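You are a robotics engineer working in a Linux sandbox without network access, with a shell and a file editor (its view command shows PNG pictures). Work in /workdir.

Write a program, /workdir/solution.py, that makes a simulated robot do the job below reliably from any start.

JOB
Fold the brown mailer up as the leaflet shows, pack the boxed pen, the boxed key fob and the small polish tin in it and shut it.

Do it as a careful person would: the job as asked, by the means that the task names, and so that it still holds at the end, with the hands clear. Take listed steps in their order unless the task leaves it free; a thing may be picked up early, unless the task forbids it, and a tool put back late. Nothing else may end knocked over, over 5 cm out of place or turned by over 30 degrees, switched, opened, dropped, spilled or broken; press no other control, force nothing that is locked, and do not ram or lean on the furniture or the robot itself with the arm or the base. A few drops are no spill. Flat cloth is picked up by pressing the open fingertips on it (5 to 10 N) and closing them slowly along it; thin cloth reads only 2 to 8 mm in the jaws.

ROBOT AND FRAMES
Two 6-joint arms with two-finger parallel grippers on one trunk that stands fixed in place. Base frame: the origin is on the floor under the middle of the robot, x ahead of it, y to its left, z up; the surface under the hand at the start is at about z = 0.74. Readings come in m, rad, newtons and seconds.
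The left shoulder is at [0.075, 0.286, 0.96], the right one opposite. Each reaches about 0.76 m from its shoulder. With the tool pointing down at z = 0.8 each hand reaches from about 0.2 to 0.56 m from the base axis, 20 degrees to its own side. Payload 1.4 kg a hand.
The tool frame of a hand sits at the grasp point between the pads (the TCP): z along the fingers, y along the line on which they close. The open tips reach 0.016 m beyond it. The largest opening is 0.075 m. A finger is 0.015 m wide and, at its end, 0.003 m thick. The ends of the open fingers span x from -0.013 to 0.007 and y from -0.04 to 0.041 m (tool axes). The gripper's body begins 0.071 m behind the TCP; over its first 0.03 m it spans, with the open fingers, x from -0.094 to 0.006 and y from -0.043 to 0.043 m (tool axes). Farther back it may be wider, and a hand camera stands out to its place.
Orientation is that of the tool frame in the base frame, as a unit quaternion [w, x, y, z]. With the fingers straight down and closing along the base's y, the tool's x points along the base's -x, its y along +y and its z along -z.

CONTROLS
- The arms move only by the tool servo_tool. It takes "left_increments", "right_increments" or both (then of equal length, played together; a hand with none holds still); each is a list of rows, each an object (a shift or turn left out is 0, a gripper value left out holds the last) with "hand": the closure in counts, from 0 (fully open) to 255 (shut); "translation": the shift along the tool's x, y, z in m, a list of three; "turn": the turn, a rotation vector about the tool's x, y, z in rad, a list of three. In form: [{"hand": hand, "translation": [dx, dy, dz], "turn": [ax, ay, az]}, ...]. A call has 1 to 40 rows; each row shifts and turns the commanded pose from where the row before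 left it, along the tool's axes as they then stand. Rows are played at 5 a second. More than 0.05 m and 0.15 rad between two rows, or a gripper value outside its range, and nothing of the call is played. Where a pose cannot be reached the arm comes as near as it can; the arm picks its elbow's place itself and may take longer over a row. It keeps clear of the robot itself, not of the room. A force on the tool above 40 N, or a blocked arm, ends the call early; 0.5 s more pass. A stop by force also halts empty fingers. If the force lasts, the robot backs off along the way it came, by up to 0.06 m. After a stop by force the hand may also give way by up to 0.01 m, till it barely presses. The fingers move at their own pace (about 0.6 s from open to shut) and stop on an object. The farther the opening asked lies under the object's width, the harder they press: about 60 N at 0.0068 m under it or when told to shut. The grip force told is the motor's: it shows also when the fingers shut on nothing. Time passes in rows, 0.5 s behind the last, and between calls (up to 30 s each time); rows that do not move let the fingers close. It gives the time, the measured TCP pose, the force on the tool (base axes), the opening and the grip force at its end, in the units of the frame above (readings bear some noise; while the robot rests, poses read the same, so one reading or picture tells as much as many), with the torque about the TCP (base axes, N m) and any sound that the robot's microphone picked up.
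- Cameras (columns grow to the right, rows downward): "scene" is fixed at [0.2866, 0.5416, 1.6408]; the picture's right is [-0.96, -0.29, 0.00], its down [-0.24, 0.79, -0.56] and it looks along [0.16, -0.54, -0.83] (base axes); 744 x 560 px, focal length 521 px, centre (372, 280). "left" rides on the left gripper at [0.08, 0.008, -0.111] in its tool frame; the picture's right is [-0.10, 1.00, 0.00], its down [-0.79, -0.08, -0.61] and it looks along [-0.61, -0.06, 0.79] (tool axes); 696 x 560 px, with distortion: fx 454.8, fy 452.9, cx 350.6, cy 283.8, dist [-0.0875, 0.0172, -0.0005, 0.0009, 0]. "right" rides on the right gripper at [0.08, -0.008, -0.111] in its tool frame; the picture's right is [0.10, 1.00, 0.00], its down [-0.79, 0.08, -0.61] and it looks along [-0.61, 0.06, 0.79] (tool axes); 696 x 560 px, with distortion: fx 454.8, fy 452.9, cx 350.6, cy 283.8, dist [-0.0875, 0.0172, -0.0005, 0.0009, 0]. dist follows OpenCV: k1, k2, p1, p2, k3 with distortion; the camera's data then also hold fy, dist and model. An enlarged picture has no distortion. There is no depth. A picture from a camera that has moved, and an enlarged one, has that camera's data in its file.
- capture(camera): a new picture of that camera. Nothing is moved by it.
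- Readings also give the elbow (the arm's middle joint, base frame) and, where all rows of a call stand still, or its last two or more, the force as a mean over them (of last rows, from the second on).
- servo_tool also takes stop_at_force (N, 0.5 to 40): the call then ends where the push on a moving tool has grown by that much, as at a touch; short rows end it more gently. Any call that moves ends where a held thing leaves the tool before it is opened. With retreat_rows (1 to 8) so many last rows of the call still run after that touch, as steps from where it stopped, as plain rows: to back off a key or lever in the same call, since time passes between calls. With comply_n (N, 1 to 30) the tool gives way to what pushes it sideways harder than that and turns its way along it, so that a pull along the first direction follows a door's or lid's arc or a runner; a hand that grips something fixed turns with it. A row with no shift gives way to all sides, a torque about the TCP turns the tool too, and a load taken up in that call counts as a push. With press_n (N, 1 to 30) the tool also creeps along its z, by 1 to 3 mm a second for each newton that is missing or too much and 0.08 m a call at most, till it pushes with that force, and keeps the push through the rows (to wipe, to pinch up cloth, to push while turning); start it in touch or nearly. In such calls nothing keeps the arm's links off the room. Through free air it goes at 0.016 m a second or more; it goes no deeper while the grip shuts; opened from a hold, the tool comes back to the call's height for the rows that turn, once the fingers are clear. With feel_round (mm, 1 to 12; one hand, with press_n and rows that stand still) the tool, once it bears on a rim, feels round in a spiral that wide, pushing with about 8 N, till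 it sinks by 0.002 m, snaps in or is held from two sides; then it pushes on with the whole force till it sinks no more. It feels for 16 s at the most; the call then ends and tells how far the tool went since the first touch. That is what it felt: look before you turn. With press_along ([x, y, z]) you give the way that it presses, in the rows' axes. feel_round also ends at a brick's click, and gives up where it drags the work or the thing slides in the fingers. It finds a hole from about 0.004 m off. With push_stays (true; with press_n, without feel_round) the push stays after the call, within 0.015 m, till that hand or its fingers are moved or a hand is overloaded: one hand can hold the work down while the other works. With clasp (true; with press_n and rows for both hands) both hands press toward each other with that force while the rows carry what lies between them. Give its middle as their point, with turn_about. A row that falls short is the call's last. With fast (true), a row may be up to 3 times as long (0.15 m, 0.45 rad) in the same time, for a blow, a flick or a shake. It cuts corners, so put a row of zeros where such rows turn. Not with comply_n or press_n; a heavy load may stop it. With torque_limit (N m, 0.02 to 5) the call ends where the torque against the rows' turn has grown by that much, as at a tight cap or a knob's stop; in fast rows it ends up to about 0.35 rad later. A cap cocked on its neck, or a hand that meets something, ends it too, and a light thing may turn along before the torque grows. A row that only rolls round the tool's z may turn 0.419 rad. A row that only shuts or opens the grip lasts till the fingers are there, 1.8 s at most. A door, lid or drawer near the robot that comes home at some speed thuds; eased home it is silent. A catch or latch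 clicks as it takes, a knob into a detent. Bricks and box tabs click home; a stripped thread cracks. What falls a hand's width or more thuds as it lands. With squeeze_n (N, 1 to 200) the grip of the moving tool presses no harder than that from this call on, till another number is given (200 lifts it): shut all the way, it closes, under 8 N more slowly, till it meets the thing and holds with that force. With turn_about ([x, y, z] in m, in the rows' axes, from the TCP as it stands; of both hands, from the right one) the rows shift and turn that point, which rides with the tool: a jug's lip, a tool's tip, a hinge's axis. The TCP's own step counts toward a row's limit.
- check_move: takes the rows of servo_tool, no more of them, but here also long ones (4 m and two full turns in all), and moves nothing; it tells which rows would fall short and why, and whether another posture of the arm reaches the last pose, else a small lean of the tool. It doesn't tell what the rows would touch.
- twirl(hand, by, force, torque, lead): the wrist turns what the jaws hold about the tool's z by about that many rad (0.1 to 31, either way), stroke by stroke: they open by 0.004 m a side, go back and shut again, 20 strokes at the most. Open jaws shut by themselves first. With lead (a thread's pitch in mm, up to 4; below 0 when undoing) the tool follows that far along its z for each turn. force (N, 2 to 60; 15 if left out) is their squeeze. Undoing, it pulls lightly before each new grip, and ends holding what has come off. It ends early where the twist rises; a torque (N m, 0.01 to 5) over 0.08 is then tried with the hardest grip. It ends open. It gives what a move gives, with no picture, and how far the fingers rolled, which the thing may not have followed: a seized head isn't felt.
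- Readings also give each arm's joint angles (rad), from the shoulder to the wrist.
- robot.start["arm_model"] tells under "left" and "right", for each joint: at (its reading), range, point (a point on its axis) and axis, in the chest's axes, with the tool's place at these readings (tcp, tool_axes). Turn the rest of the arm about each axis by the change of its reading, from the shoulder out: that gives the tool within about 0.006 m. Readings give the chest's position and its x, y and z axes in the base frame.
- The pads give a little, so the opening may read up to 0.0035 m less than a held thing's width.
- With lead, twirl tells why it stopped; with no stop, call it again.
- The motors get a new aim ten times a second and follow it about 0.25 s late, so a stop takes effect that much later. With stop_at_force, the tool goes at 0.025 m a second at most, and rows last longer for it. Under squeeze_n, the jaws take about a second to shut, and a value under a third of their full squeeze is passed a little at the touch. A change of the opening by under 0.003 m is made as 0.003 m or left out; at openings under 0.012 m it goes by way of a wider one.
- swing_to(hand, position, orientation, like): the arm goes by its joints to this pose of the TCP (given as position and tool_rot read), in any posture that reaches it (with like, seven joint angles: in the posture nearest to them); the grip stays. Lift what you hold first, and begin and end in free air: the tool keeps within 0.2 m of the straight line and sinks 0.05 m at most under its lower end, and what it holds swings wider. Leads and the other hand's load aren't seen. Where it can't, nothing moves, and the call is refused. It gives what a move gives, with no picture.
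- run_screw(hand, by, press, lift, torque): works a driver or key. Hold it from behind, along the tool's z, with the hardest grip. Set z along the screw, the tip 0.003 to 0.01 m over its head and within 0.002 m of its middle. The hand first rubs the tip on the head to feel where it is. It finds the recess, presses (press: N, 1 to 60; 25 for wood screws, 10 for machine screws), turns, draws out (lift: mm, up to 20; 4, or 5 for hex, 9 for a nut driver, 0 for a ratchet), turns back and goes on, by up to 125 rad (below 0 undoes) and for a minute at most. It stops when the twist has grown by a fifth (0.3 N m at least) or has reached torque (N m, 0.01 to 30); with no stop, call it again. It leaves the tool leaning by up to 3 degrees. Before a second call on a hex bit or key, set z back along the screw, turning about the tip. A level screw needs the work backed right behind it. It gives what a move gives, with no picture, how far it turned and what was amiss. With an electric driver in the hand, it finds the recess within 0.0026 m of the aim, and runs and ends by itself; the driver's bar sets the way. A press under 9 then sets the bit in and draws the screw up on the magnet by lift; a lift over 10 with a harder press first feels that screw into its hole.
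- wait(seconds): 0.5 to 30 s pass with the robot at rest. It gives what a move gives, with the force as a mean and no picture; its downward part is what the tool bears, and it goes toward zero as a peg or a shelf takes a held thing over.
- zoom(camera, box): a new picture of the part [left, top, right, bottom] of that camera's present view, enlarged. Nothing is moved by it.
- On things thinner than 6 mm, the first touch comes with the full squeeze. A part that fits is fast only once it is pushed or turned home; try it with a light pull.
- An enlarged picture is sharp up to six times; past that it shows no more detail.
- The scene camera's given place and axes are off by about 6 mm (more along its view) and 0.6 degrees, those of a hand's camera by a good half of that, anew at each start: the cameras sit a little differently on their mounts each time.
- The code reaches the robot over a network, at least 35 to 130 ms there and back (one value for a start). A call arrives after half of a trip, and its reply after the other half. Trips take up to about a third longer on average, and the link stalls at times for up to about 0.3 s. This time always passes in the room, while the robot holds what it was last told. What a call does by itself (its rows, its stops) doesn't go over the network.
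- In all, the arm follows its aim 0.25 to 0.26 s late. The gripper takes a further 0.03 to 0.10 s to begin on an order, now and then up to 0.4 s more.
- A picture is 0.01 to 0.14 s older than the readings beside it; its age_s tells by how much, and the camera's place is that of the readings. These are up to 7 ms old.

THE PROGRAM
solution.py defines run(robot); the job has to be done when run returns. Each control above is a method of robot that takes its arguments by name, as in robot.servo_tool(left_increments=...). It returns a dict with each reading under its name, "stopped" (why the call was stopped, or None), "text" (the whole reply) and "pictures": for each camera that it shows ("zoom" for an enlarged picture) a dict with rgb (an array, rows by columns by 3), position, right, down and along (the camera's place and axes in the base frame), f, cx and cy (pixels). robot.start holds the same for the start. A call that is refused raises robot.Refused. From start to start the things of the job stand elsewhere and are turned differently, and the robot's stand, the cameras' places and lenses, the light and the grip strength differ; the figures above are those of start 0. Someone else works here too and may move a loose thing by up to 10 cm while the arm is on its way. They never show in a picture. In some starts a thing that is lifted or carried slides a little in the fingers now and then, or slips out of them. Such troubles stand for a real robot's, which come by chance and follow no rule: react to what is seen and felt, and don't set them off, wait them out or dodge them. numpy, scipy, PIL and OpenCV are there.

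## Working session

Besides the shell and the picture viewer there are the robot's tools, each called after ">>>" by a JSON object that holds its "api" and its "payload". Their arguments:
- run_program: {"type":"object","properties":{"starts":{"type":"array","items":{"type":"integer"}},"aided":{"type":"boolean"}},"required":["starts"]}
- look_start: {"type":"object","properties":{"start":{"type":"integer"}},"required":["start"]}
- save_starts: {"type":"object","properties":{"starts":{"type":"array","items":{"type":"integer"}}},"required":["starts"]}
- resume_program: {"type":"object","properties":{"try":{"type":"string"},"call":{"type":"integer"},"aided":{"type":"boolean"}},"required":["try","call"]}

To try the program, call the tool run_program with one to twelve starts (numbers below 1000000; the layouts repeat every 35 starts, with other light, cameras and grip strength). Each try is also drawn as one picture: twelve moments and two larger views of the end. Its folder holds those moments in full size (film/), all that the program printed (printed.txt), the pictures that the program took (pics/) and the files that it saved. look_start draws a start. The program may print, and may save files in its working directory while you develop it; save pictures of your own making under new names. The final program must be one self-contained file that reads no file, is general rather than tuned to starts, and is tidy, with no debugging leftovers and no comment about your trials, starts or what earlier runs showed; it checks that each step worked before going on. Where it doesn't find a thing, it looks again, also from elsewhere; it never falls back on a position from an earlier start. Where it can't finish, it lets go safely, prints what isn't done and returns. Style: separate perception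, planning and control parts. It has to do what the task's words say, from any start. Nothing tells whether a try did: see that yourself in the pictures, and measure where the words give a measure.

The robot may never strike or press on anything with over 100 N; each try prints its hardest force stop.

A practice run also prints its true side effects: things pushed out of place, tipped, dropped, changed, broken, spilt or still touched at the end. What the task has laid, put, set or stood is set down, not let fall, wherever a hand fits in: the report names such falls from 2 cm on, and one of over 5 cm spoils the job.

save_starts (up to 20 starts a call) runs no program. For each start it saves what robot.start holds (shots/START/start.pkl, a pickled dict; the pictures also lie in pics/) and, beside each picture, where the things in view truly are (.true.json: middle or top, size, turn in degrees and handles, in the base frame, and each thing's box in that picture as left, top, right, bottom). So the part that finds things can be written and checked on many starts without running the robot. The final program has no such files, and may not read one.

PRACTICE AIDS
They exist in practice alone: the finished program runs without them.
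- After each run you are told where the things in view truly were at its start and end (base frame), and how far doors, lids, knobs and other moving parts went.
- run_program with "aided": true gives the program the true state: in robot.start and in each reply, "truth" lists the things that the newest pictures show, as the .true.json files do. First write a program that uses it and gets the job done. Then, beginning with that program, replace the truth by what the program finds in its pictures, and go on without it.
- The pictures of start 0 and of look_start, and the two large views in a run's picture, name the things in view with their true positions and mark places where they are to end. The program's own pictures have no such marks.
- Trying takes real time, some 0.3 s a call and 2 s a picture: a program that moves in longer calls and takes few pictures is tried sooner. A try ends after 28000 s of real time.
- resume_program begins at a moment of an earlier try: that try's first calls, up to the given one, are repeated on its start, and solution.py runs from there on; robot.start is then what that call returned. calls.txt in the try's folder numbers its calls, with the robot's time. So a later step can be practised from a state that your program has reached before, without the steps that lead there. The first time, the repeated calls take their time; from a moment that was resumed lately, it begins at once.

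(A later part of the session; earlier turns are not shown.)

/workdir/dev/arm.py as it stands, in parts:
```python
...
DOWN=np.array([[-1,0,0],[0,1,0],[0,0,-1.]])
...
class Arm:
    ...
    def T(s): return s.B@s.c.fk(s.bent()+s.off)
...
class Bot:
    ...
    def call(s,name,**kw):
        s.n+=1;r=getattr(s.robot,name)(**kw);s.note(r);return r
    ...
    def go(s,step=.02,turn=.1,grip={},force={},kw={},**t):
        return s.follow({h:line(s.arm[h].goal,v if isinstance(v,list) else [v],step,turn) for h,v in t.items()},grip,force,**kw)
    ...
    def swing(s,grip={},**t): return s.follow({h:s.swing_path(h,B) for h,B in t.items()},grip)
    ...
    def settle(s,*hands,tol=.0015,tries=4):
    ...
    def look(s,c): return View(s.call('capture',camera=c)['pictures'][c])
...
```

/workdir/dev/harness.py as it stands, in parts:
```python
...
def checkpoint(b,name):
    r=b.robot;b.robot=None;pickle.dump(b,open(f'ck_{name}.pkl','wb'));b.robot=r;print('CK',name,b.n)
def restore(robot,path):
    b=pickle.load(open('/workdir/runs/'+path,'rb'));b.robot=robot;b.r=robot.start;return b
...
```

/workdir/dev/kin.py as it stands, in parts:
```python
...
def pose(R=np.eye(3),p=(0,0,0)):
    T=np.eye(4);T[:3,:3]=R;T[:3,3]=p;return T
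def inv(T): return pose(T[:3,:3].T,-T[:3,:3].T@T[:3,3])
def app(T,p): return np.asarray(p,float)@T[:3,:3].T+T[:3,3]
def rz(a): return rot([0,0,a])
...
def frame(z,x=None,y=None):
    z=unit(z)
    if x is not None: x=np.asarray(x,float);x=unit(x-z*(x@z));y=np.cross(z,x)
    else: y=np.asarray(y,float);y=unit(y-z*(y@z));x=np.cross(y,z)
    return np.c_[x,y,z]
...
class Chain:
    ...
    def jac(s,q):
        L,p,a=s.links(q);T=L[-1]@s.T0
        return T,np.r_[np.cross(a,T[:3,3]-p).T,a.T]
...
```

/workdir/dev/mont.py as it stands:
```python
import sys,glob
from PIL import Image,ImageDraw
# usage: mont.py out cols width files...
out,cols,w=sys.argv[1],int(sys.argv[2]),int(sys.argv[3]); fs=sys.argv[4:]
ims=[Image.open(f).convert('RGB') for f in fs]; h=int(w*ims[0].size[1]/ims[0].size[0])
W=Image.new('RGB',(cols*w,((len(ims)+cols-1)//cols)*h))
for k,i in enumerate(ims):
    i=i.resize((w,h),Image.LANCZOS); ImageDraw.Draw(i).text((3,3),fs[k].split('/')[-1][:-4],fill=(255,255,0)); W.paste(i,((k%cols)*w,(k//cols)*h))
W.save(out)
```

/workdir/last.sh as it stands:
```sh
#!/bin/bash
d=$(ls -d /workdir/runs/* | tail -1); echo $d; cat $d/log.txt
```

>>> {"api": "resume_program", "payload": {"try": "013_start5", "call": 20, "aided": true}}

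```text
start 5: the program ran to its end; ended at 120 s after 62 calls; force stops 0; side effects: mb box is still touched; picture: runs/017_start5/film.png
truly, at the start (base frame, m): brown mailer middle [0.372, 0.098, 0.741], turned -78.0 degrees; boxed pen middle [0.541, -0.26, 0.766], turned -114.0 degrees; brown mailer inside top [0.376, 0.099, 0.743], turned -78.0 degrees; boxed key fob middle [0.529, -0.336, 0.766], turned -114.0 degrees; small polish tin middle [0.413, -0.277, 0.766], turned -114.0 degrees; brown mailer front wall middle [0.278, 0.078, 0.741], turned to 0.0 degrees (shut 90.0, open 0.0); brown mailer right front ear middle [0.306, -0.047, 0.741], turned to -0.0 degrees (shut 90.0, open 0.0); brown mailer left front ear middle [0.251, 0.202, 0.741], turned to -0.0 degrees (shut 90.0, open 0.0); brown mailer right outer wall middle [0.402, -0.037, 0.741], turned to 0.0 degrees (shut 90.0, open 0.0); brown mailer right wall top middle [0.41, -0.075, 0.741], turned to 0.0 degrees (shut 90.0, open 0.0); brown mailer left outer wall middle [0.342, 0.234, 0.741], turned to 0.0 degrees (shut 90.0, open 0.0); brown mailer back wall middle [0.467, 0.119, 0.741], turned to -0.0 degrees (shut 90.0, open 0.0); brown mailer right inner wall middle [0.418, -0.113, 0.741], turned to 0.0 degrees (shut 90.0, open 0.0); brown mailer left wall top middle [0.334, 0.272, 0.741], turned to 0.0 degrees (shut 90.0, open 0.0); brown mailer right back ear middle [0.493, -0.006, 0.741], turned to 0.0 degrees (shut 90.0, open 0.0); brown mailer left back ear middle [0.438, 0.243, 0.741], turned to 0.0 degrees (shut 90.0, open 0.0)
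truly, at the end (base frame, m): brown mailer middle [0.373, 0.099, 0.741], turned -78.0 degrees; boxed pen middle [0.541, -0.26, 0.766], turned -114.0 degrees; brown mailer inside top [0.377, 0.1, 0.743], turned -78.0 degrees; boxed key fob middle [0.529, -0.336, 0.766], turned -114.0 degrees; brown mailer right outer wall middle [0.402, -0.036, 0.741], turned to 0.0 degrees (shut 90.0, open 0.0); brown mailer left back ear middle [0.439, 0.242, 0.753], turned to 23.4 degrees (shut 90.0, open 0.0); brown mailer right back ear middle [0.493, -0.005, 0.742], turned to 0.0 degrees (shut 90.0, open 0.0); brown mailer left wall top middle [0.335, 0.273, 0.741], turned to -0.0 degrees (shut 90.0, open 0.0); brown mailer right front ear middle [0.306, -0.046, 0.742], turned to 0.0 degrees (shut 90.0, open 0.0); brown mailer left inner wall middle [0.326, 0.311, 0.741], turned to 0.0 degrees (shut 90.0, open 0.0); brown mailer back wall middle [0.468, 0.12, 0.741], turned to -0.0 degrees (shut 90.0, open 0.0); brown mailer left outer wall middle [0.343, 0.235, 0.741], turned to -0.0 degrees (shut 90.0, open 0.0); brown mailer front wall middle [0.278, 0.079, 0.742], turned to 0.0 degrees (shut 90.0, open 0.0); brown mailer right inner wall middle [0.419, -0.112, 0.742], turned to -0.0 degrees (shut 90.0, open 0.0); brown mailer left lid wing middle [0.536, 0.256, 0.742], turned to 0.0 degrees (shut 90.0, open 0.0); brown mailer right lid wing middle [0.586, 0.025, 0.742], turned to 0.0 degrees (shut 90.0, open 0.0)
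truly, parts that move: brown mailer front wall turns from 90 (shut) to 0 (open) degrees: 0 at the start, 0 to 0 on the way, 0 at the end; brown mailer right front ear turns from 90 (shut) to 0 (open) degrees: -0 at the start, -0 to -0 on the way, 0 at the end; brown mailer left front ear turns from 90 (shut) to 0 (open) degrees: -0 at the start, -0 to -0 on the way, -0 at the end; brown mailer right outer wall turns from 90 (shut) to 0 (open) degrees: 0 at the start, 0 to 0 on the way, 0 at the end; brown mailer right wall top turns from 90 (shut) to 0 (open) degrees: 0 at the start, 0 to 0 on the way, -0 at the end; brown mailer left outer wall turns from 90 (shut) to 0 (open) degrees: 0 at the start, 0 to 0 on the way, -0 at the end; brown mailer back wall turns from 90 (shut) to 0 (open) degrees: -0 at the start, -0 to -0 on the way, -0 at the end; brown mailer right inner wall turns from 90 (shut) to 0 (open) degrees: 0 at the start, 0 to 0 on the way, -0 at the end
```

```bash
cd /workdir; ./last.sh; python3 dev/mont.py pics/m.png 5 320 $(ls $(ls -d runs/* | tail -1)/pics/*left.png | tail -20)
```

```text
/workdir/runs/017_start5
open20
down 27 [ 92.9 170.1  -1.6] [2.7 2.6 8.2] 0.0 0.0 [0.372, 0.098, 0.741] None
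in 29 [ 94.9 157.   -1.4] [-6.9  4.8  3.4] -0.0 0.0 [0.372, 0.098, 0.741] None
lift 31 [ 94.7 156.2   4.7] [-0.2  3.7 -2.5] 6.6 0.0 [0.372, 0.098, 0.741] None
lift 33 [ 94.8 153.5  17.1] [-1.   3.6 -2.7] 18.8 0.0 [0.372, 0.098, 0.741] None
lift 35 [ 92.2 135.9  31.4] [-0.3  1.4 -2.8] 3.1 0.0 [0.372, 0.098, 0.741] None
away 37 [ 89.1 187.   47. ] [ 5.7  0.7 -1.2] 3.1 0.0 [0.372, 0.099, 0.741] None
open45
down 44 [ 92.5 171.3  -2.1] [-3.5 -2.3  3.7] 3.1 0.0 [0.372, 0.099, 0.741] None
in 46 [ 93.4 155.1  -1.8] [3.5 4.9 1.4] 4.5 0.0 [0.372, 0.099, 0.741] None
lift 48 [ 89.5 150.6   4.5] [ 1.4  2.3 -3.3] 14.1 0.0 [0.372, 0.099, 0.741] None
lift 50 [ 89.3 147.7  14.8] [ 0.2  1.9 -2.3] 25.3 0.0 [0.372, 0.099, 0.741] None
lift 52 [ 89.7 137.   31.1] [ 0.2  1.1 -4. ] 44.9 0.0 [0.372, 0.099, 0.741] None
away 54 [ 92.5 185.1  48.9] [-1.2 -0.9 -1.1] 18.4 0.0 [0.372, 0.099, 0.741] None
shut35
down 58 [ 91.1 171.3  -2. ] [0.4 1.2 7.4] 18.4 0.0 [0.372, 0.099, 0.741] None
in 60 [ 93.5 157.   -2. ] [2.8 4.9 1.4] 18.4 0.0 [0.372, 0.099, 0.741] None
lift 62 [ 87.  149.5   3.1] [ 0.1  0.8 -2.8] 21.6 0.0 [0.372, 0.099, 0.741] None
lift 64 [ 87.7 147.4  16. ] [-0.7  0.5 -3.3] 31.7 0.0 [0.372, 0.099, 0.741] None
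lift 66 [ 88.1 138.   28.4] [-0.2  0.9 -3. ] 47.1 0.0 [0.372, 0.099, 0.741] None
away 68 [ 91.5 186.4  47.3] [-0.6 -0.8 -2.5] 20.7 0.0 [0.372, 0.099, 0.741] None
side
down 72 [ 91.2 171.4  -0.4] [0.7 1.3 8.2] 20.7 0.0 [0.373, 0.099, 0.741] None
in 74 [ 94.5 161.8  -0.3] [-5.5  4.2  6. ] 20.7 0.0 [0.373, 0.099, 0.741] None
lift 76 [ 93.  150.8   5.9] [-0.8  1.1 -2.9] 26.3 -0.0 [0.373, 0.099, 0.741] None
lift 78 [ 92.5 147.1  17.4] [ 0.1  1.5 -3.7] 35.3 -0.0 [0.373, 0.099, 0.741] None
lift 80 [ 91.6 136.2  31.9] [-1.2  0.6 -3.1] 51.5 0.0 [0.373, 0.099, 0.741] None
away 82 [ 92.6 186.9  48.1] [-0.1  0.3 -2.6] 23.4 -0.0 [0.373, 0.099, 0.741] None
```

View /workdir/pics/m.png

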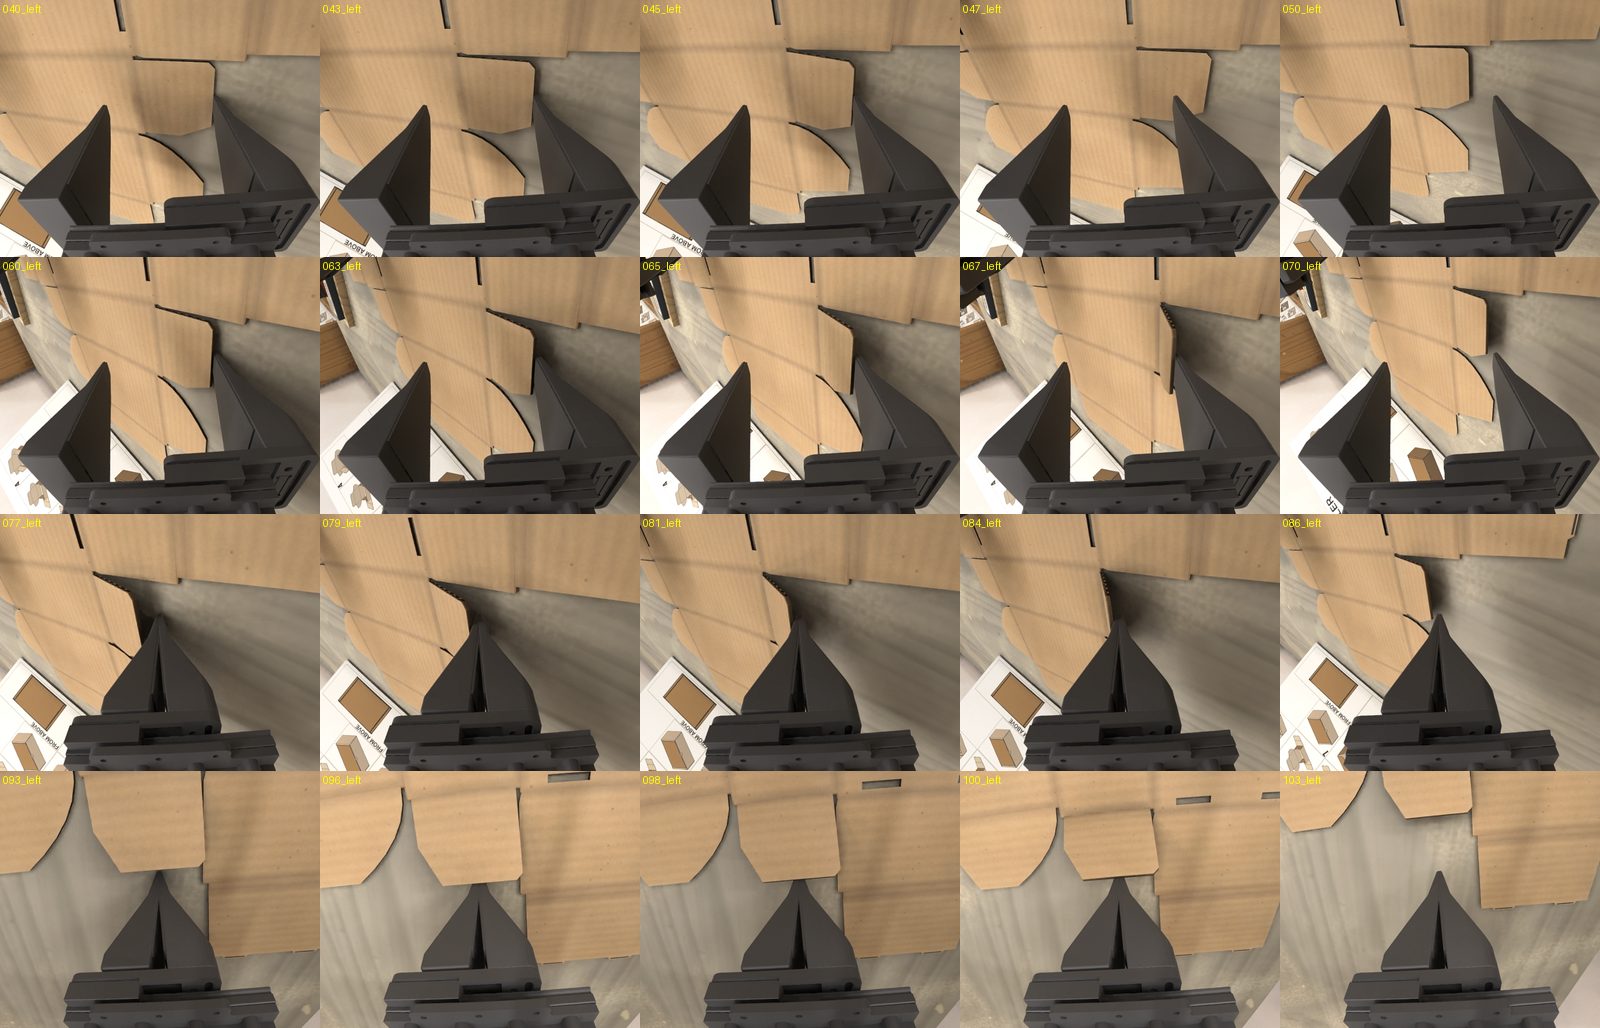

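```bash
cd /workdir; cat > solution.py <<'E'
import sys,pickle; sys.path.insert(0,'/workdir/dev')
from arm import *; from harness import *
@quiet
def run(robot):
    b=restore(robot,'013_start5/ck_cal.pkl');M=b.M
    a=b.arm['left']
    b.swing(left=pose(rz(.35)@DOWN,[.36,.3,.86]),grip={'left':0})
    def tip(R,p,o=(0,0,.016)): return M@pose(R,p)@pose(p=-np.array(o))
    def rep(tag,pic=True):
        if pic: b.look('left')
        print(tag,b.n,app(inv(M)@a.T,o)*1e3,a.force,[b.truth.get(k,{}).get('now') for k in('left back ear','left lid wing','back wall','lid','tuck flap')],b.truth['brown mailer']['centre'],b.truth['brown mailer']['tilt'])
    Rr=frame([-.0,.6,-.8],x=[0,-1,0])
    b.swing(right=tip(Rr,[0.045,-.06,.08]),grip={'right':255})
    b.go(right=tip(Rr,[0.045,-.06,.0]),step=.01,force={'right':[0,0,-6]})
    F=lambda *f:{'left':M[:3,:3]@np.array(f,float)}
    o=(0,.0385,.016);u=.2
    Rl=frame([0,-np.sin(.8),-np.cos(.8)],x=[-1,0,0])
    b.swing(left=tip(Rl,[u,.175,.05],o))
    b.go(left=tip(Rl,[u,.17,.006],o),step=.01); b.settle('left')
    b.go(left=tip(Rl,[u,.17,-.001],o),step=.003,force=F(0,0,-3)); rep('down',0)
    b.go(left=tip(Rl,[u,.151,-.001],o),step=.004,force=F(0,-3,-3)); rep('in')
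    b.go(left=tip(Rl,[u,.148,.008],o),step=.003,force=F(0,-3,0)); rep('up')
    b.go(left=tip(Rl,[u,.135,.008],o),step=.003); rep('under')
    b.go(left=tip(Rl,[u,.12,.008],o),step=.003); rep('under')
    b.go(left=tip(Rl,[u,.105,.008],o),step=.003); rep('under')
    for an in (15,30,45):
        an=np.radians(an); r=u-.0614
        b.go(left=tip(Rl,[.0614+r*np.cos(an),.105,r*np.sin(an)],o),step=.006); rep('lift')
    b.go(left=tip(Rl,[.17,.2,.1],o),step=.008); rep('away')
    checkpoint(b,'w')
    b.call('wait',seconds=30); rep('wait')
E
```

```text
(no output)
```

>>> {"api": "resume_program", "payload": {"try": "013_start5", "call": 20, "aided": true}}

```text
start 5: the program ran to its end; ended at 109 s after 26 calls; force stops 0; side effects: mb box is still touched; picture: runs/018_start5/film.png
truly, at the start (base frame, m): brown mailer middle [0.372, 0.098, 0.741], turned -78.0 degrees; boxed pen middle [0.541, -0.26, 0.766], turned -114.0 degrees; brown mailer inside top [0.376, 0.099, 0.743], turned -78.0 degrees; boxed key fob middle [0.529, -0.336, 0.766], turned -114.0 degrees; small polish tin middle [0.413, -0.277, 0.766], turned -114.0 degrees; brown mailer front wall middle [0.278, 0.078, 0.741], turned to 0.0 degrees (shut 90.0, open 0.0); brown mailer right front ear middle [0.306, -0.047, 0.741], turned to -0.0 degrees (shut 90.0, open 0.0); brown mailer left front ear middle [0.251, 0.202, 0.741], turned to -0.0 degrees (shut 90.0, open 0.0); brown mailer right outer wall middle [0.402, -0.037, 0.741], turned to 0.0 degrees (shut 90.0, open 0.0); brown mailer right wall top middle [0.41, -0.075, 0.741], turned to 0.0 degrees (shut 90.0, open 0.0); brown mailer left outer wall middle [0.342, 0.234, 0.741], turned to 0.0 degrees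 (shut 90.0, open 0.0); brown mailer back wall middle [0.467, 0.119, 0.741], turned to -0.0 degrees (shut 90.0, open 0.0); brown mailer right inner wall middle [0.418, -0.113, 0.741], turned to 0.0 degrees (shut 90.0, open 0.0); brown mailer left wall top middle [0.334, 0.272, 0.741], turned to 0.0 degrees (shut 90.0, open 0.0); brown mailer right back ear middle [0.493, -0.006, 0.741], turned to 0.0 degrees (shut 90.0, open 0.0); brown mailer left back ear middle [0.438, 0.243, 0.741], turned to 0.0 degrees (shut 90.0, open 0.0)
truly, at the end (base frame, m): brown mailer middle [0.378, 0.103, 0.741], turned -81.0 degrees; boxed pen middle [0.541, -0.26, 0.766], turned -114.0 degrees; brown mailer inside top [0.382, 0.104, 0.743], turned -81.0 degrees; boxed key fob middle [0.529, -0.336, 0.766], turned -114.0 degrees; brown mailer right outer wall middle [0.4, -0.034, 0.741], turned to 0.0 degrees (shut 90.0, open 0.0); brown mailer right back ear middle [0.493, -0.008, 0.742], turned to 0.0 degrees (shut 90.0, open 0.0); brown mailer back wall middle [0.474, 0.119, 0.741], turned to 0.0 degrees (shut 90.0, open 0.0); brown mailer right front ear middle [0.304, -0.038, 0.742], turned to 0.0 degrees (shut 90.0, open 0.0); brown mailer right inner wall middle [0.412, -0.11, 0.742], turned to -0.0 degrees (shut 90.0, open 0.0); brown mailer front wall middle [0.283, 0.088, 0.742], turned to 0.0 degrees (shut 90.0, open 0.0); brown mailer left lid wing middle [0.55, 0.251, 0.742], turned to 0.1 degrees (shut 90.0, open 0.0); brown mailer left back ear middle [0.453, 0.244, 0.742], turned to 0.0 degrees (shut 90.0, open 0.0); brown mailer right lid wing middle [0.587, 0.017, 0.742], turned to 0.0 degrees (shut 90.0, open 0.0); brown mailer lid middle [0.568, 0.134, 0.741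], turned to -0.0 degrees (shut 90.0, open 0.0); brown mailer left inner wall middle [0.344, 0.317, 0.741], turned to 0.0 degrees (shut 90.0, open 0.0); brown mailer left outer wall middle [0.356, 0.24, 0.742], turned to 0.0 degrees (shut 90.0, open 0.0)
truly, parts that move: brown mailer front wall turns from 90 (shut) to 0 (open) degrees: 0 at the start, 0 to 0 on the way, 0 at the end; brown mailer right front ear turns from 90 (shut) to 0 (open) degrees: -0 at the start, -0 to -0 on the way, 0 at the end; brown mailer left front ear turns from 90 (shut) to 0 (open) degrees: -0 at the start, -0 to -0 on the way, -0 at the end; brown mailer right outer wall turns from 90 (shut) to 0 (open) degrees: 0 at the start, 0 to 0 on the way, 0 at the end; brown mailer right wall top turns from 90 (shut) to 0 (open) degrees: 0 at the start, 0 to 0 on the way, -0 at the end; brown mailer left outer wall turns from 90 (shut) to 0 (open) degrees: 0 at the start, 0 to 0 on the way, 0 at the end; brown mailer back wall turns from 90 (shut) to 0 (open) degrees: -0 at the start, -0 to -0 on the way, 0 at the end; brown mailer right inner wall turns from 90 (shut) to 0 (open) degrees: 0 at the start, 0 to 0 on the way, -0 at the end
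```

```bash
cd /workdir; ./last.sh; python3 dev/mont.py pics/m.png 5 320 $(ls $(ls -d runs/* | tail -1)/pics/*left.png | tail -10)
```

```text
/workdir/runs/018_start5
down 26 [198.6 171.   -3.2] [-2.5  1.4  5.3] [0.0, -0.0, 0.0, -0.0, -0.0] [0.372, 0.098, 0.741] 0
in 28 [200.8 152.8  -2.9] [6.1 3.6 0.5] [0.0, 0.0, 0.0, -0.0, 0.0] [0.375, 0.1, 0.741] 0
up 30 [193.8 134.3   6.1] [ 7.2  2.3 -1.6] [0.0, 0.1, 0.0, -0.0, 0.0] [0.378, 0.103, 0.741] 0
under 32 [196.3 131.7   6. ] [ 7.8  3.6 -1.4] [0.0, 0.1, 0.0, -0.0, 0.0] [0.378, 0.103, 0.741] 0
under 34 [197.6 118.3   5.4] [ 7.3  1.3 -2. ] [0.0, 0.1, 0.0, -0.0, 0.0] [0.378, 0.103, 0.741] 0
under 36 [195.3 104.5   5.1] [ 5.1  1.9 -3. ] [0.0, 0.1, 0.0, -0.0, 0.0] [0.378, 0.103, 0.741] 0
lift 38 [193.5 104.4  33.1] [ 8.3  2.8 -1.3] [0.0, 0.1, 0.0, -0.0, 0.0] [0.378, 0.103, 0.741] 0
lift 40 [179.2 104.8  67.1] [ 6.6  1.1 -1.2] [0.0, 0.1, 0.0, -0.0, 0.0] [0.378, 0.103, 0.741] 0
lift 42 [159.3 104.4  95.9] [ 8.3  1.8 -0.7] [0.0, 0.1, 0.0, -0.0, 0.0] [0.378, 0.103, 0.741] 0
away 44 [172.1 201.1 102.1] [-8.4 -4.3 -0.5] [0.0, 0.1, 0.0, -0.0, 0.0] [0.378, 0.103, 0.741] 0
CK w 44
wait 46 [172.1 201.1 102.1] [-8.4 -4.3 -0.5] [0.0, 0.1, 0.0, -0.0, 0.0] [0.378, 0.103, 0.741] 0
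```

View /workdir/pics/m.png

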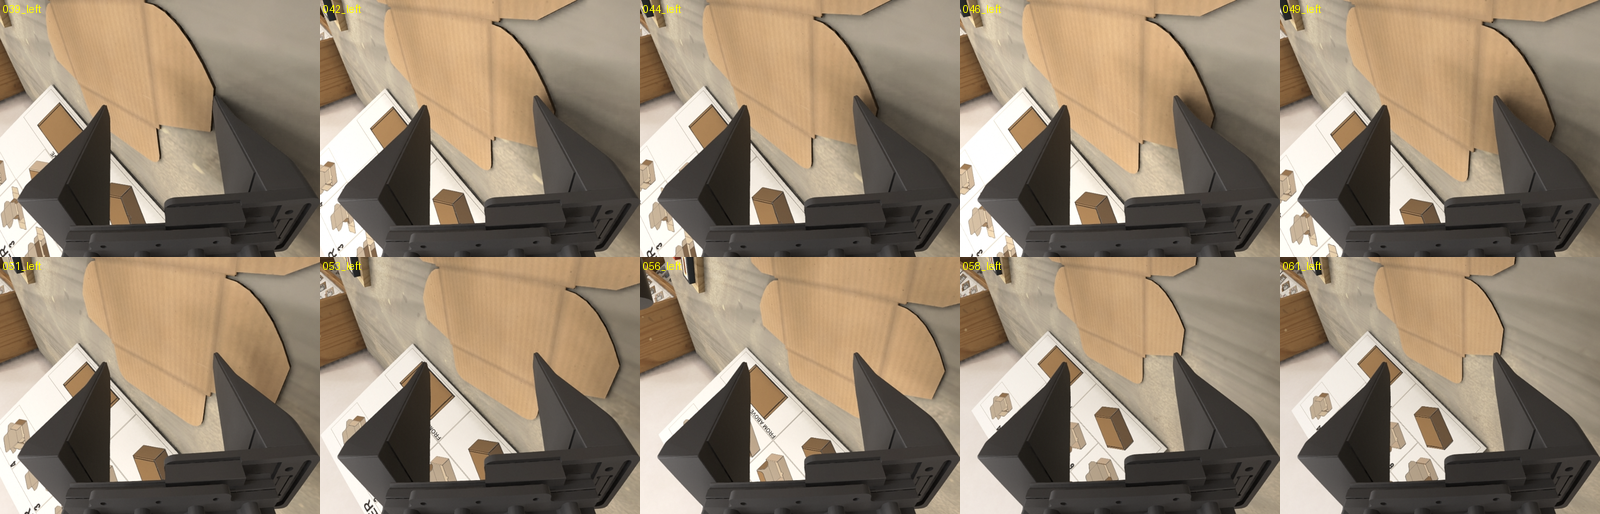

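```bash
cd /workdir; cat > solution.py <<'E'
import sys,pickle; sys.path.insert(0,'/workdir/dev')
from arm import *; from harness import *
@quiet
def run(robot):
    b=restore(robot,'013_start5/ck_cal.pkl');M=b.M
    a=b.arm['left']
    b.swing(left=pose(rz(.35)@DOWN,[.36,.3,.86]),grip={'left':0})
    def tip(R,p,o=(0,0,.016)): return M@pose(R,p)@pose(p=-np.array(o))
    def rep(tag,pic=True):
        if pic: b.look('left')
        print(tag,b.n,app(inv(M)@a.T,o)*1e3,a.force,[b.truth.get(k,{}).get('now') for k in('left back ear','left lid wing','back wall','lid','tuck flap')],b.truth['brown mailer']['centre'],b.truth['brown mailer']['tilt'])
    Rr=frame([.5,.4,-.75],x=[-1,-1,0])
    b.swing(right=tip(Rr,[0.2,-.06,.08]),grip={'right':255})
    b.go(right=tip(Rr,[0.2,-.06,.0]),step=.01,force={'right':[0,0,-6]})
    F=lambda *f:{'left':M[:3,:3]@np.array(f,float)}
    o=(0,.0385,.016);u=.2
    Rl=frame([0,-np.sin(.8),-np.cos(.8)],x=[-1,0,0])
    b.swing(left=tip(Rl,[u,.175,.05],o))
    b.go(left=tip(Rl,[u,.17,.006],o),step=.01); b.settle('left')
    b.go(left=tip(Rl,[u,.17,-.002],o),step=.003,force=F(0,0,-3)); rep('down',0)
    b.go(left=tip(Rl,[u,.151,-.002],o),step=.004,force=F(0,-3,-3)); rep('in')
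    b.go(left=tip(Rl,[u,.150,.008],o),step=.002,force=F(0,-3,0)); rep('up')
    b.go(left=tip(Rl,[u,.135,.003],o),step=.003); rep('under')
    b.go(right=tip(Rr,[0.2,-.06,.04]),step=.01)
    Rr=frame([-.0,.6,-.8],x=[0,-1,0])
    b.swing(right=tip(Rr,[0.0,-.06,.04]))
    b.go(right=tip(Rr,[0.0,-.06,.0]),step=.01,force={'right':[0,0,-6]})
    checkpoint(b,'u')
    for an in (5,12,20,30,45):
        an=np.radians(an); r=u-.0614
        b.go(left=tip(Rl,[.0614+r*np.cos(an),.12,r*np.sin(an)],o),step=.006); rep('lift')
    b.go(left=tip(Rl,[.17,.2,.1],o),step=.008); rep('away')
    checkpoint(b,'w')
    b.call('wait',seconds=30); rep('wait')
E
```

```text
(no output)
```

>>> {"api": "resume_program", "payload": {"try": "013_start5", "call": 20, "aided": true}}

```text
start 5: the program ran to its end; ended at 112 s after 29 calls; force stops 0; side effects: mb box is still touched; picture: runs/019_start5/film.png
truly, at the start (base frame, m): brown mailer middle [0.372, 0.098, 0.741], turned -78.0 degrees; boxed pen middle [0.541, -0.26, 0.766], turned -114.0 degrees; brown mailer inside top [0.376, 0.099, 0.743], turned -78.0 degrees; boxed key fob middle [0.529, -0.336, 0.766], turned -114.0 degrees; small polish tin middle [0.413, -0.277, 0.766], turned -114.0 degrees; brown mailer front wall middle [0.278, 0.078, 0.741], turned to 0.0 degrees (shut 90.0, open 0.0); brown mailer right front ear middle [0.306, -0.047, 0.741], turned to -0.0 degrees (shut 90.0, open 0.0); brown mailer left front ear middle [0.251, 0.202, 0.741], turned to -0.0 degrees (shut 90.0, open 0.0); brown mailer right outer wall middle [0.402, -0.037, 0.741], turned to 0.0 degrees (shut 90.0, open 0.0); brown mailer right wall top middle [0.41, -0.075, 0.741], turned to 0.0 degrees (shut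 90.0, open 0.0); brown mailer left outer wall middle [0.342, 0.234, 0.741], turned to 0.0 degrees (shut 90.0, open 0.0); brown mailer back wall middle [0.467, 0.119, 0.741], turned to -0.0 degrees (shut 90.0, open 0.0); brown mailer right inner wall middle [0.418, -0.113, 0.741], turned to 0.0 degrees (shut 90.0, open 0.0); brown mailer left wall top middle [0.334, 0.272, 0.741], turned to 0.0 degrees (shut 90.0, open 0.0); brown mailer right back ear middle [0.493, -0.006, 0.741], turned to 0.0 degrees (shut 90.0, open 0.0); brown mailer left back ear middle [0.438, 0.243, 0.741], turned to 0.0 degrees (shut 90.0, open 0.0)
truly, at the end (base frame, m): brown mailer middle [0.402, 0.129, 0.742], turned -83.0 degrees; boxed pen middle [0.541, -0.26, 0.766], turned -114.0 degrees; brown mailer inside top [0.406, 0.129, 0.743], turned -83.0 degrees; boxed key fob middle [0.529, -0.336, 0.766], turned -114.0 degrees; small polish tin middle [0.413, -0.277, 0.766], turned -114.0 degrees; brown mailer right front ear middle [0.324, -0.01, 0.742], turned to 0.0 degrees (shut 90.0, open 0.0); brown mailer right outer wall middle [0.42, -0.009, 0.742], turned to 0.0 degrees (shut 90.0, open 0.0); brown mailer right wall top middle [0.425, -0.048, 0.742], turned to 0.0 degrees (shut 90.0, open 0.0); brown mailer front wall middle [0.306, 0.116, 0.742], turned to 0.0 degrees (shut 90.0, open 0.0); brown mailer right inner wall middle [0.43, -0.085, 0.742], turned to 0.0 degrees (shut 90.0, open 0.0); brown mailer right back ear middle [0.514, 0.015, 0.742], turned to 0.0 degrees (shut 90.0, open 0.0); brown mailer left back ear middle [0.481, 0.268, 0.742], turned to 0.0 degrees (shut 90.0, open 0.0); brown mailer left lid wing middle [0.578, 0.271, 0.742], turned to 0.0 degrees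 (shut 90.0, open 0.0); brown mailer back wall middle [0.499, 0.141, 0.742], turned to -0.0 degrees (shut 90.0, open 0.0); brown mailer left wall top middle [0.379, 0.305, 0.742], turned to 0.0 degrees (shut 90.0, open 0.0); brown mailer left outer wall middle [0.384, 0.267, 0.742], turned to -0.0 degrees (shut 90.0, open 0.0)
truly, parts that move: brown mailer front wall turns from 90 (shut) to 0 (open) degrees: 0 at the start, 0 to 0 on the way, 0 at the end; brown mailer right front ear turns from 90 (shut) to 0 (open) degrees: -0 at the start, -0 to -0 on the way, 0 at the end; brown mailer left front ear turns from 90 (shut) to 0 (open) degrees: -0 at the start, -0 to -0 on the way, 0 at the end; brown mailer right outer wall turns from 90 (shut) to 0 (open) degrees: 0 at the start, 0 to 0 on the way, 0 at the end; brown mailer right wall top turns from 90 (shut) to 0 (open) degrees: 0 at the start, 0 to 0 on the way, 0 at the end; brown mailer left outer wall turns from 90 (shut) to 0 (open) degrees: 0 at the start, 0 to 0 on the way, -0 at the end; brown mailer back wall turns from 90 (shut) to 0 (open) degrees: -0 at the start, -0 to -0 on the way, -0 at the end; brown mailer right inner wall turns from 90 (shut) to 0 (open) degrees: 0 at the start, 0 to 0 on the way, 0 at the end
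```

```bash
cd /workdir; ./last.sh; python3 dev/mont.py pics/m.png 5 320 $(ls $(ls -d runs/* | tail -1)/pics/*left.png | tail -10)
```

```text
/workdir/runs/019_start5
down 26 [198.3 170.6  -3.4] [-1.2  1.4  5.3] [0.0, 0.0, -0.0, 0.0, 0.0] [0.39, 0.107, 0.742] 0
in 28 [197.5 153.3  -3.4] [6.  4.4 1.2] [0.0, 0.0, -0.0, 0.0, 0.0] [0.4, 0.126, 0.742] 0
up 30 [190.6 136.7   5.6] [ 1.9  1.3 -1.7] [0.0, 0.0, -0.0, 0.0, 0.0] [0.401, 0.127, 0.742] 0
under 32 [198.  131.5   2.9] [ 6.7  3.3 -0.1] [0.0, 0.0, -0.0, 0.0, 0.0] [0.401, 0.127, 0.742] 0
CK u 35
lift 37 [197.6 117.5  10. ] [ 8.7  2.3 -1.9] [0.0, 0.0, 0.0, -0.0, 0.0] [0.402, 0.128, 0.742] 0
lift 39 [194.9 118.3  26.4] [ 8.3  2.4 -1.3] [0.0, 0.0, 0.0, -0.0, 0.0] [0.402, 0.128, 0.742] 0
lift 41 [189.9 118.5  44.2] [ 8.1  2.5 -1.7] [0.0, 0.0, 0.0, -0.0, 0.0] [0.402, 0.128, 0.742] 0
lift 43 [179.8 119.3  65.9] [ 8.7  3.3 -0.9] [0.0, 0.0, 0.0, -0.0, 0.0] [0.402, 0.128, 0.742] 0
lift 45 [159.8 119.5  94.7] [ 7.7  1.3 -1.1] [0.0, 0.0, 0.0, -0.0, 0.0] [0.402, 0.128, 0.742] 0
away 47 [171.1 201.3 102. ] [-7.  -4.1 -0.3] [0.0, 0.0, 0.0, -0.0, 0.0] [0.402, 0.128, 0.742] 0
CK w 47
wait 49 [171.1 201.3 102. ] [-7.  -4.1 -0.3] [0.0, 0.0, -0.0, -0.0, 0.0] [0.402, 0.129, 0.742] 0
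```

View /workdir/pics/m.png

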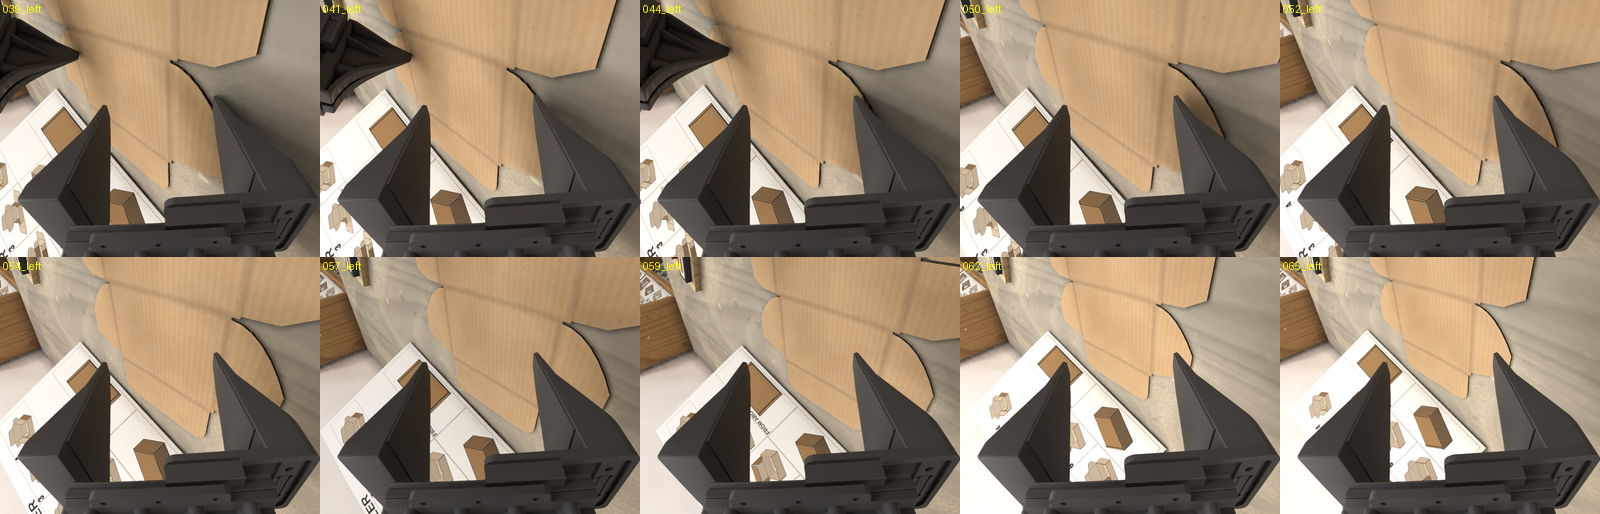

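```bash
cd /workdir; cat > solution.py <<'E'
import sys,pickle; sys.path.insert(0,'/workdir/dev')
from arm import *; from harness import *
@quiet
def run(robot):
    b=restore(robot,'013_start5/ck_cal.pkl');M=b.M
    a=b.arm['right']
    def tip(R,p,o=(0,0,.016)): return M@pose(R,p)@pose(p=-np.array(o))
    def rep(tag,pic=True):
        if pic: b.look('right')
        print(tag,b.n,app(inv(M)@a.T,[0,0,.016])*1e3,a.force,'dq',(a.qc-a.q)*1e3,b.truth['brown mailer']['centre'],b.truth['brown mailer']['yaw'])
    Rr=frame([.5,.4,-.75],x=[-1,-1,0])
    b.swing(right=tip(Rr,[0.2,-.06,.08]),grip={'right':255});rep('above')
    b.go(right=tip(Rr,[0.2,-.06,.012]),step=.01);rep('near')
    b.go(right=tip(Rr,[0.2,-.06,.004]),step=.003);rep('touch')
    for f in (1,2,3,4,6,8):
        b.go(right=tip(Rr,[0.2,-.06,.004]),force={'right':[0,0,-f]});rep('f%d'%f)
        print('   tau',a.c.jac(a.q)[1][:3].T@[0,0,-f]*1e3,b.r['right_ft_torque'])
    b.call('wait',seconds=10); b.go(right=tip(Rr,[0.2,-.06,.004]),force={'right':[0,0,-f]}); rep('wait')
E
```

```text
(no output)
```

>>> {"api": "resume_program", "payload": {"try": "013_start5", "call": 20, "aided": true}}

```text
start 5: the program ran to its end; ended at 68 s after 21 calls; force stops 0; side effects: mb box lid is still touched; picture: runs/020_start5/film.png
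truly, at the start (base frame, m): brown mailer middle [0.372, 0.098, 0.741], turned -78.0 degrees; boxed pen middle [0.541, -0.26, 0.766], turned -114.0 degrees; brown mailer inside top [0.376, 0.099, 0.743], turned -78.0 degrees; boxed key fob middle [0.529, -0.336, 0.766], turned -114.0 degrees; small polish tin middle [0.413, -0.277, 0.766], turned -114.0 degrees; brown mailer front wall middle [0.278, 0.078, 0.741], turned to 0.0 degrees (shut 90.0, open 0.0); brown mailer right front ear middle [0.306, -0.047, 0.741], turned to -0.0 degrees (shut 90.0, open 0.0); brown mailer left front ear middle [0.251, 0.202, 0.741], turned to -0.0 degrees (shut 90.0, open 0.0); brown mailer right outer wall middle [0.402, -0.037, 0.741], turned to 0.0 degrees (shut 90.0, open 0.0); brown mailer right wall top middle [0.41, -0.075, 0.741], turned to 0.0 degrees (shut 90.0, open 0.0); brown mailer left outer wall middle [0.342, 0.234, 0.741], turned to 0.0 degrees (shut 90.0, open 0.0); brown mailer back wall middle [0.467, 0.119, 0.741], turned to -0.0 degrees (shut 90.0, open 0.0); brown mailer right inner wall middle [0.418, -0.113, 0.741], turned to 0.0 degrees (shut 90.0, open 0.0); brown mailer left wall top middle [0.334, 0.272, 0.741], turned to 0.0 degrees (shut 90.0, open 0.0); brown mailer right back ear middle [0.493, -0.006, 0.741], turned to 0.0 degrees (shut 90.0, open 0.0); brown mailer left back ear middle [0.438, 0.243, 0.741], turned to 0.0 degrees (shut 90.0, open 0.0)
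truly, at the end (base frame, m): brown mailer middle [0.372, 0.098, 0.742], turned -78.0 degrees; boxed pen middle [0.541, -0.26, 0.766], turned -114.0 degrees; brown mailer inside top [0.376, 0.099, 0.743], turned -78.0 degrees; boxed key fob middle [0.529, -0.336, 0.766], turned -114.0 degrees; brown mailer right lid wing middle [0.586, 0.024, 0.741], turned to 0.0 degrees (shut 90.0, open 0.0); brown mailer lid middle [0.56, 0.14, 0.741], turned to 0.0 degrees (shut 90.0, open 0.0); brown mailer back wall middle [0.467, 0.119, 0.741], turned to -0.0 degrees (shut 90.0, open 0.0); brown mailer right back ear middle [0.493, -0.006, 0.742], turned to 0.0 degrees (shut 90.0, open 0.0); brown mailer tuck flap middle [0.65, 0.159, 0.741], turned to 0.0 degrees (shut 90.0, open 0.0); brown mailer left lid wing middle [0.535, 0.255, 0.741], turned to 0.0 degrees (shut 90.0, open 0.0); brown mailer right outer wall middle [0.402, -0.037, 0.741], turned to 0.0 degrees (shut 90.0, open 0.0); brown mailer left back ear middle [0.438, 0.243, 0.742], turned to -0.0 degrees (shut 90.0, open 0.0); brown mailer right wall top middle [0.41, -0.075, 0.741], turned to 0.0 degrees (shut 90.0, open 0.0); brown mailer right inner wall middle [0.418, -0.113, 0.741], turned to -0.0 degrees (shut 90.0, open 0.0); mailer leaflet middle [0.847, 0.101, 0.873], turned -100.0 degrees; brown mailer left outer wall middle [0.342, 0.234, 0.742], turned to -0.0 degrees (shut 90.0, open 0.0)
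truly, parts that move: brown mailer front wall turns from 90 (shut) to 0 (open) degrees: 0 at the start, 0 to 0 on the way, 0 at the end; brown mailer right front ear turns from 90 (shut) to 0 (open) degrees: -0 at the start, -0 to -0 on the way, -0 at the end; brown mailer left front ear turns from 90 (shut) to 0 (open) degrees: -0 at the start, -0 to -0 on the way, -0 at the end; brown mailer right outer wall turns from 90 (shut) to 0 (open) degrees: 0 at the start, 0 to 0 on the way, 0 at the end; brown mailer right wall top turns from 90 (shut) to 0 (open) degrees: 0 at the start, 0 to 0 on the way, 0 at the end; brown mailer left outer wall turns from 90 (shut) to 0 (open) degrees: 0 at the start, 0 to 0 on the way, -0 at the end; brown mailer back wall turns from 90 (shut) to 0 (open) degrees: -0 at the start, -0 to -0 on the way, -0 at the end; brown mailer right inner wall turns from 90 (shut) to 0 (open) degrees: 0 at the start, 0 to 0 on the way, -0 at the end
```

```bash
cd /workdir; ./last.sh; cat dev/sid2.py dev/fr.py | head -40
```

```text
/workdir/runs/020_start5
above 22 [196.7 -56.8  80.8] [-7.5 -5.5 -0.3] dq [  1.6  31.7 -29.  -16.  -11.1 -17.7] [0.372, 0.098, 0.741] -78.0
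near 24 [196.8 -56.7  12.5] [0.3 0.3 2.6] dq [  1.5  28.7  16.2 -23.2  -4.1  -7. ] [0.372, 0.098, 0.741] -78.0
touch 26 [198.2 -56.    7.2] [0.1 0.3 1.9] dq [  1.5  33.3  14.1 -17.6  -2.9  -5.9] [0.372, 0.098, 0.741] -78.0
f1 28 [197.9 -56.3   5.1] [-1.   0.3  3.3] dq [ 1.5 37.  18.8 -2.  -2.5 -5.2] [0.372, 0.098, 0.742] -78.0
   tau [  0.  617.9 372.4 134.8  10.6   4.7] [-0.03, 0.1, -0.06]
f2 30 [197.8 -56.5   4.3] [-1.8  0.1  5.5] dq [ 1.7 43.7 22.2 13.9 -1.6 -5.8] [0.372, 0.098, 0.742] -78.0
   tau [   0.  1235.7  744.4  269.5   21.3    9.3] [-0.05, 0.05, 0.0]
f3 32 [197.5 -56.3   3.8] [-0.7 -0.2  7.2] dq [ 1.6 50.8 26.7 27.3  0.2 -5.7] [0.372, 0.098, 0.742] -78.0
   tau [   0.  1852.9 1115.8  403.7   32.3   13.8] [-0.08, 0.11, 0.02]
f4 34 [197.2 -56.9   3.3] [-3.4 -2.1  7. ] dq [ 2.1 58.9 29.4 40.9  1.1 -5. ] [0.372, 0.098, 0.742] -78.0
   tau [   0.  2468.6 1485.9  536.9   43.1   18.4] [-0.02, 0.09, -0.07]
f6 36 [196.5 -56.3   1.7] [ 1.2  0.2 10. ] dq [ 0.8 70.8 42.  67.3  3.1 -4.8] [0.372, 0.098, 0.742] -78.0
   tau [   0.  3703.7 2227.7  804.4   64.9   27.3] [-0.08, 0.09, 0.02]
f8 38 [196.  -56.    1.1] [-3.5 -2.7 12.1] dq [-0.  85.6 49.5 94.   4.8 -4.1] [0.372, 0.098, 0.742] -78.0
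   tau [   0.  4932.4 2963.8 1067.8   86.5   36.1] [0.07, 0.04, -0.05]
wait 41 [195.9 -56.    0.8] [-3.9 -2.1 11.5] dq [-0.  85.  51.4 92.3  4.8 -4.1] [0.372, 0.098, 0.742] -78.0
import pickle,glob
from ctl import *
np.set_printoptions(precision=1,suppress=True,linewidth=220)
log=pickle.load(open('../runs/008_start17/log.pkl','rb'))
for h in H:
    c=Chain(h);E=np.array([q[h]-joints(r,h) for q,r,_ in log]);W=np.array([np.r_[r[h+'_force'],r[h+'_ft_torque']] for q,r,_ in log])
    J=np.mean([c.jac(joints(r,h))[1] for q,r,_ in log],0)
    A=np.linalg.lstsq(np.c_[E,np.ones(len(E))],W,rcond=None)[0].T
    print(h,'W=A e');print(A);print('resid',np.std(W-np.c_[E,np.ones(len(E))]@A.T,0));print(J.T@A)
    print(np.linalg.pinv(J[:3].T)*np.array([80,80,80,10,10,10]))
import pickle
from cal2 import grav
from ctl import *
np.set_printoptions(precision=1,suppress=True,linewidth=220)
for s in (17,5,9):
    M,extra,log=pickle.load(open(f'../runs/007_start{s}/log.pkl','rb'))
    for h in H:
        c=Chain(h);L=[l for l in log if l['h']==h]
        Q=np.array([c.ik(l['cmd'])[0] for l in L]);E=Q-np.array([joints(l['r'],h) for l in L]);G=np.array([grav(c,q) for q in Q])
        dq=Q-np.r_[Q[:1],Q[:-1]];out=[]
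        for j in range(6):
            k=np.abs(dq[:,j])>.06;S=np.sign(dq[k,j])
            A=np.c_[S,S*np.abs(G[k,j]),np.ones(k.sum())] if j in(1,2) else np.c_[S,np.ones(k.sum())]
            x=np.linalg.lstsq(A,E[k,j],rcond=None)[0];out.append(f'{x*1e3} r{np.std(E[k,j]-A@x)*1e3:.1f}')
        print(s,h,*out)
print(G.min(0),G.max(0))
```

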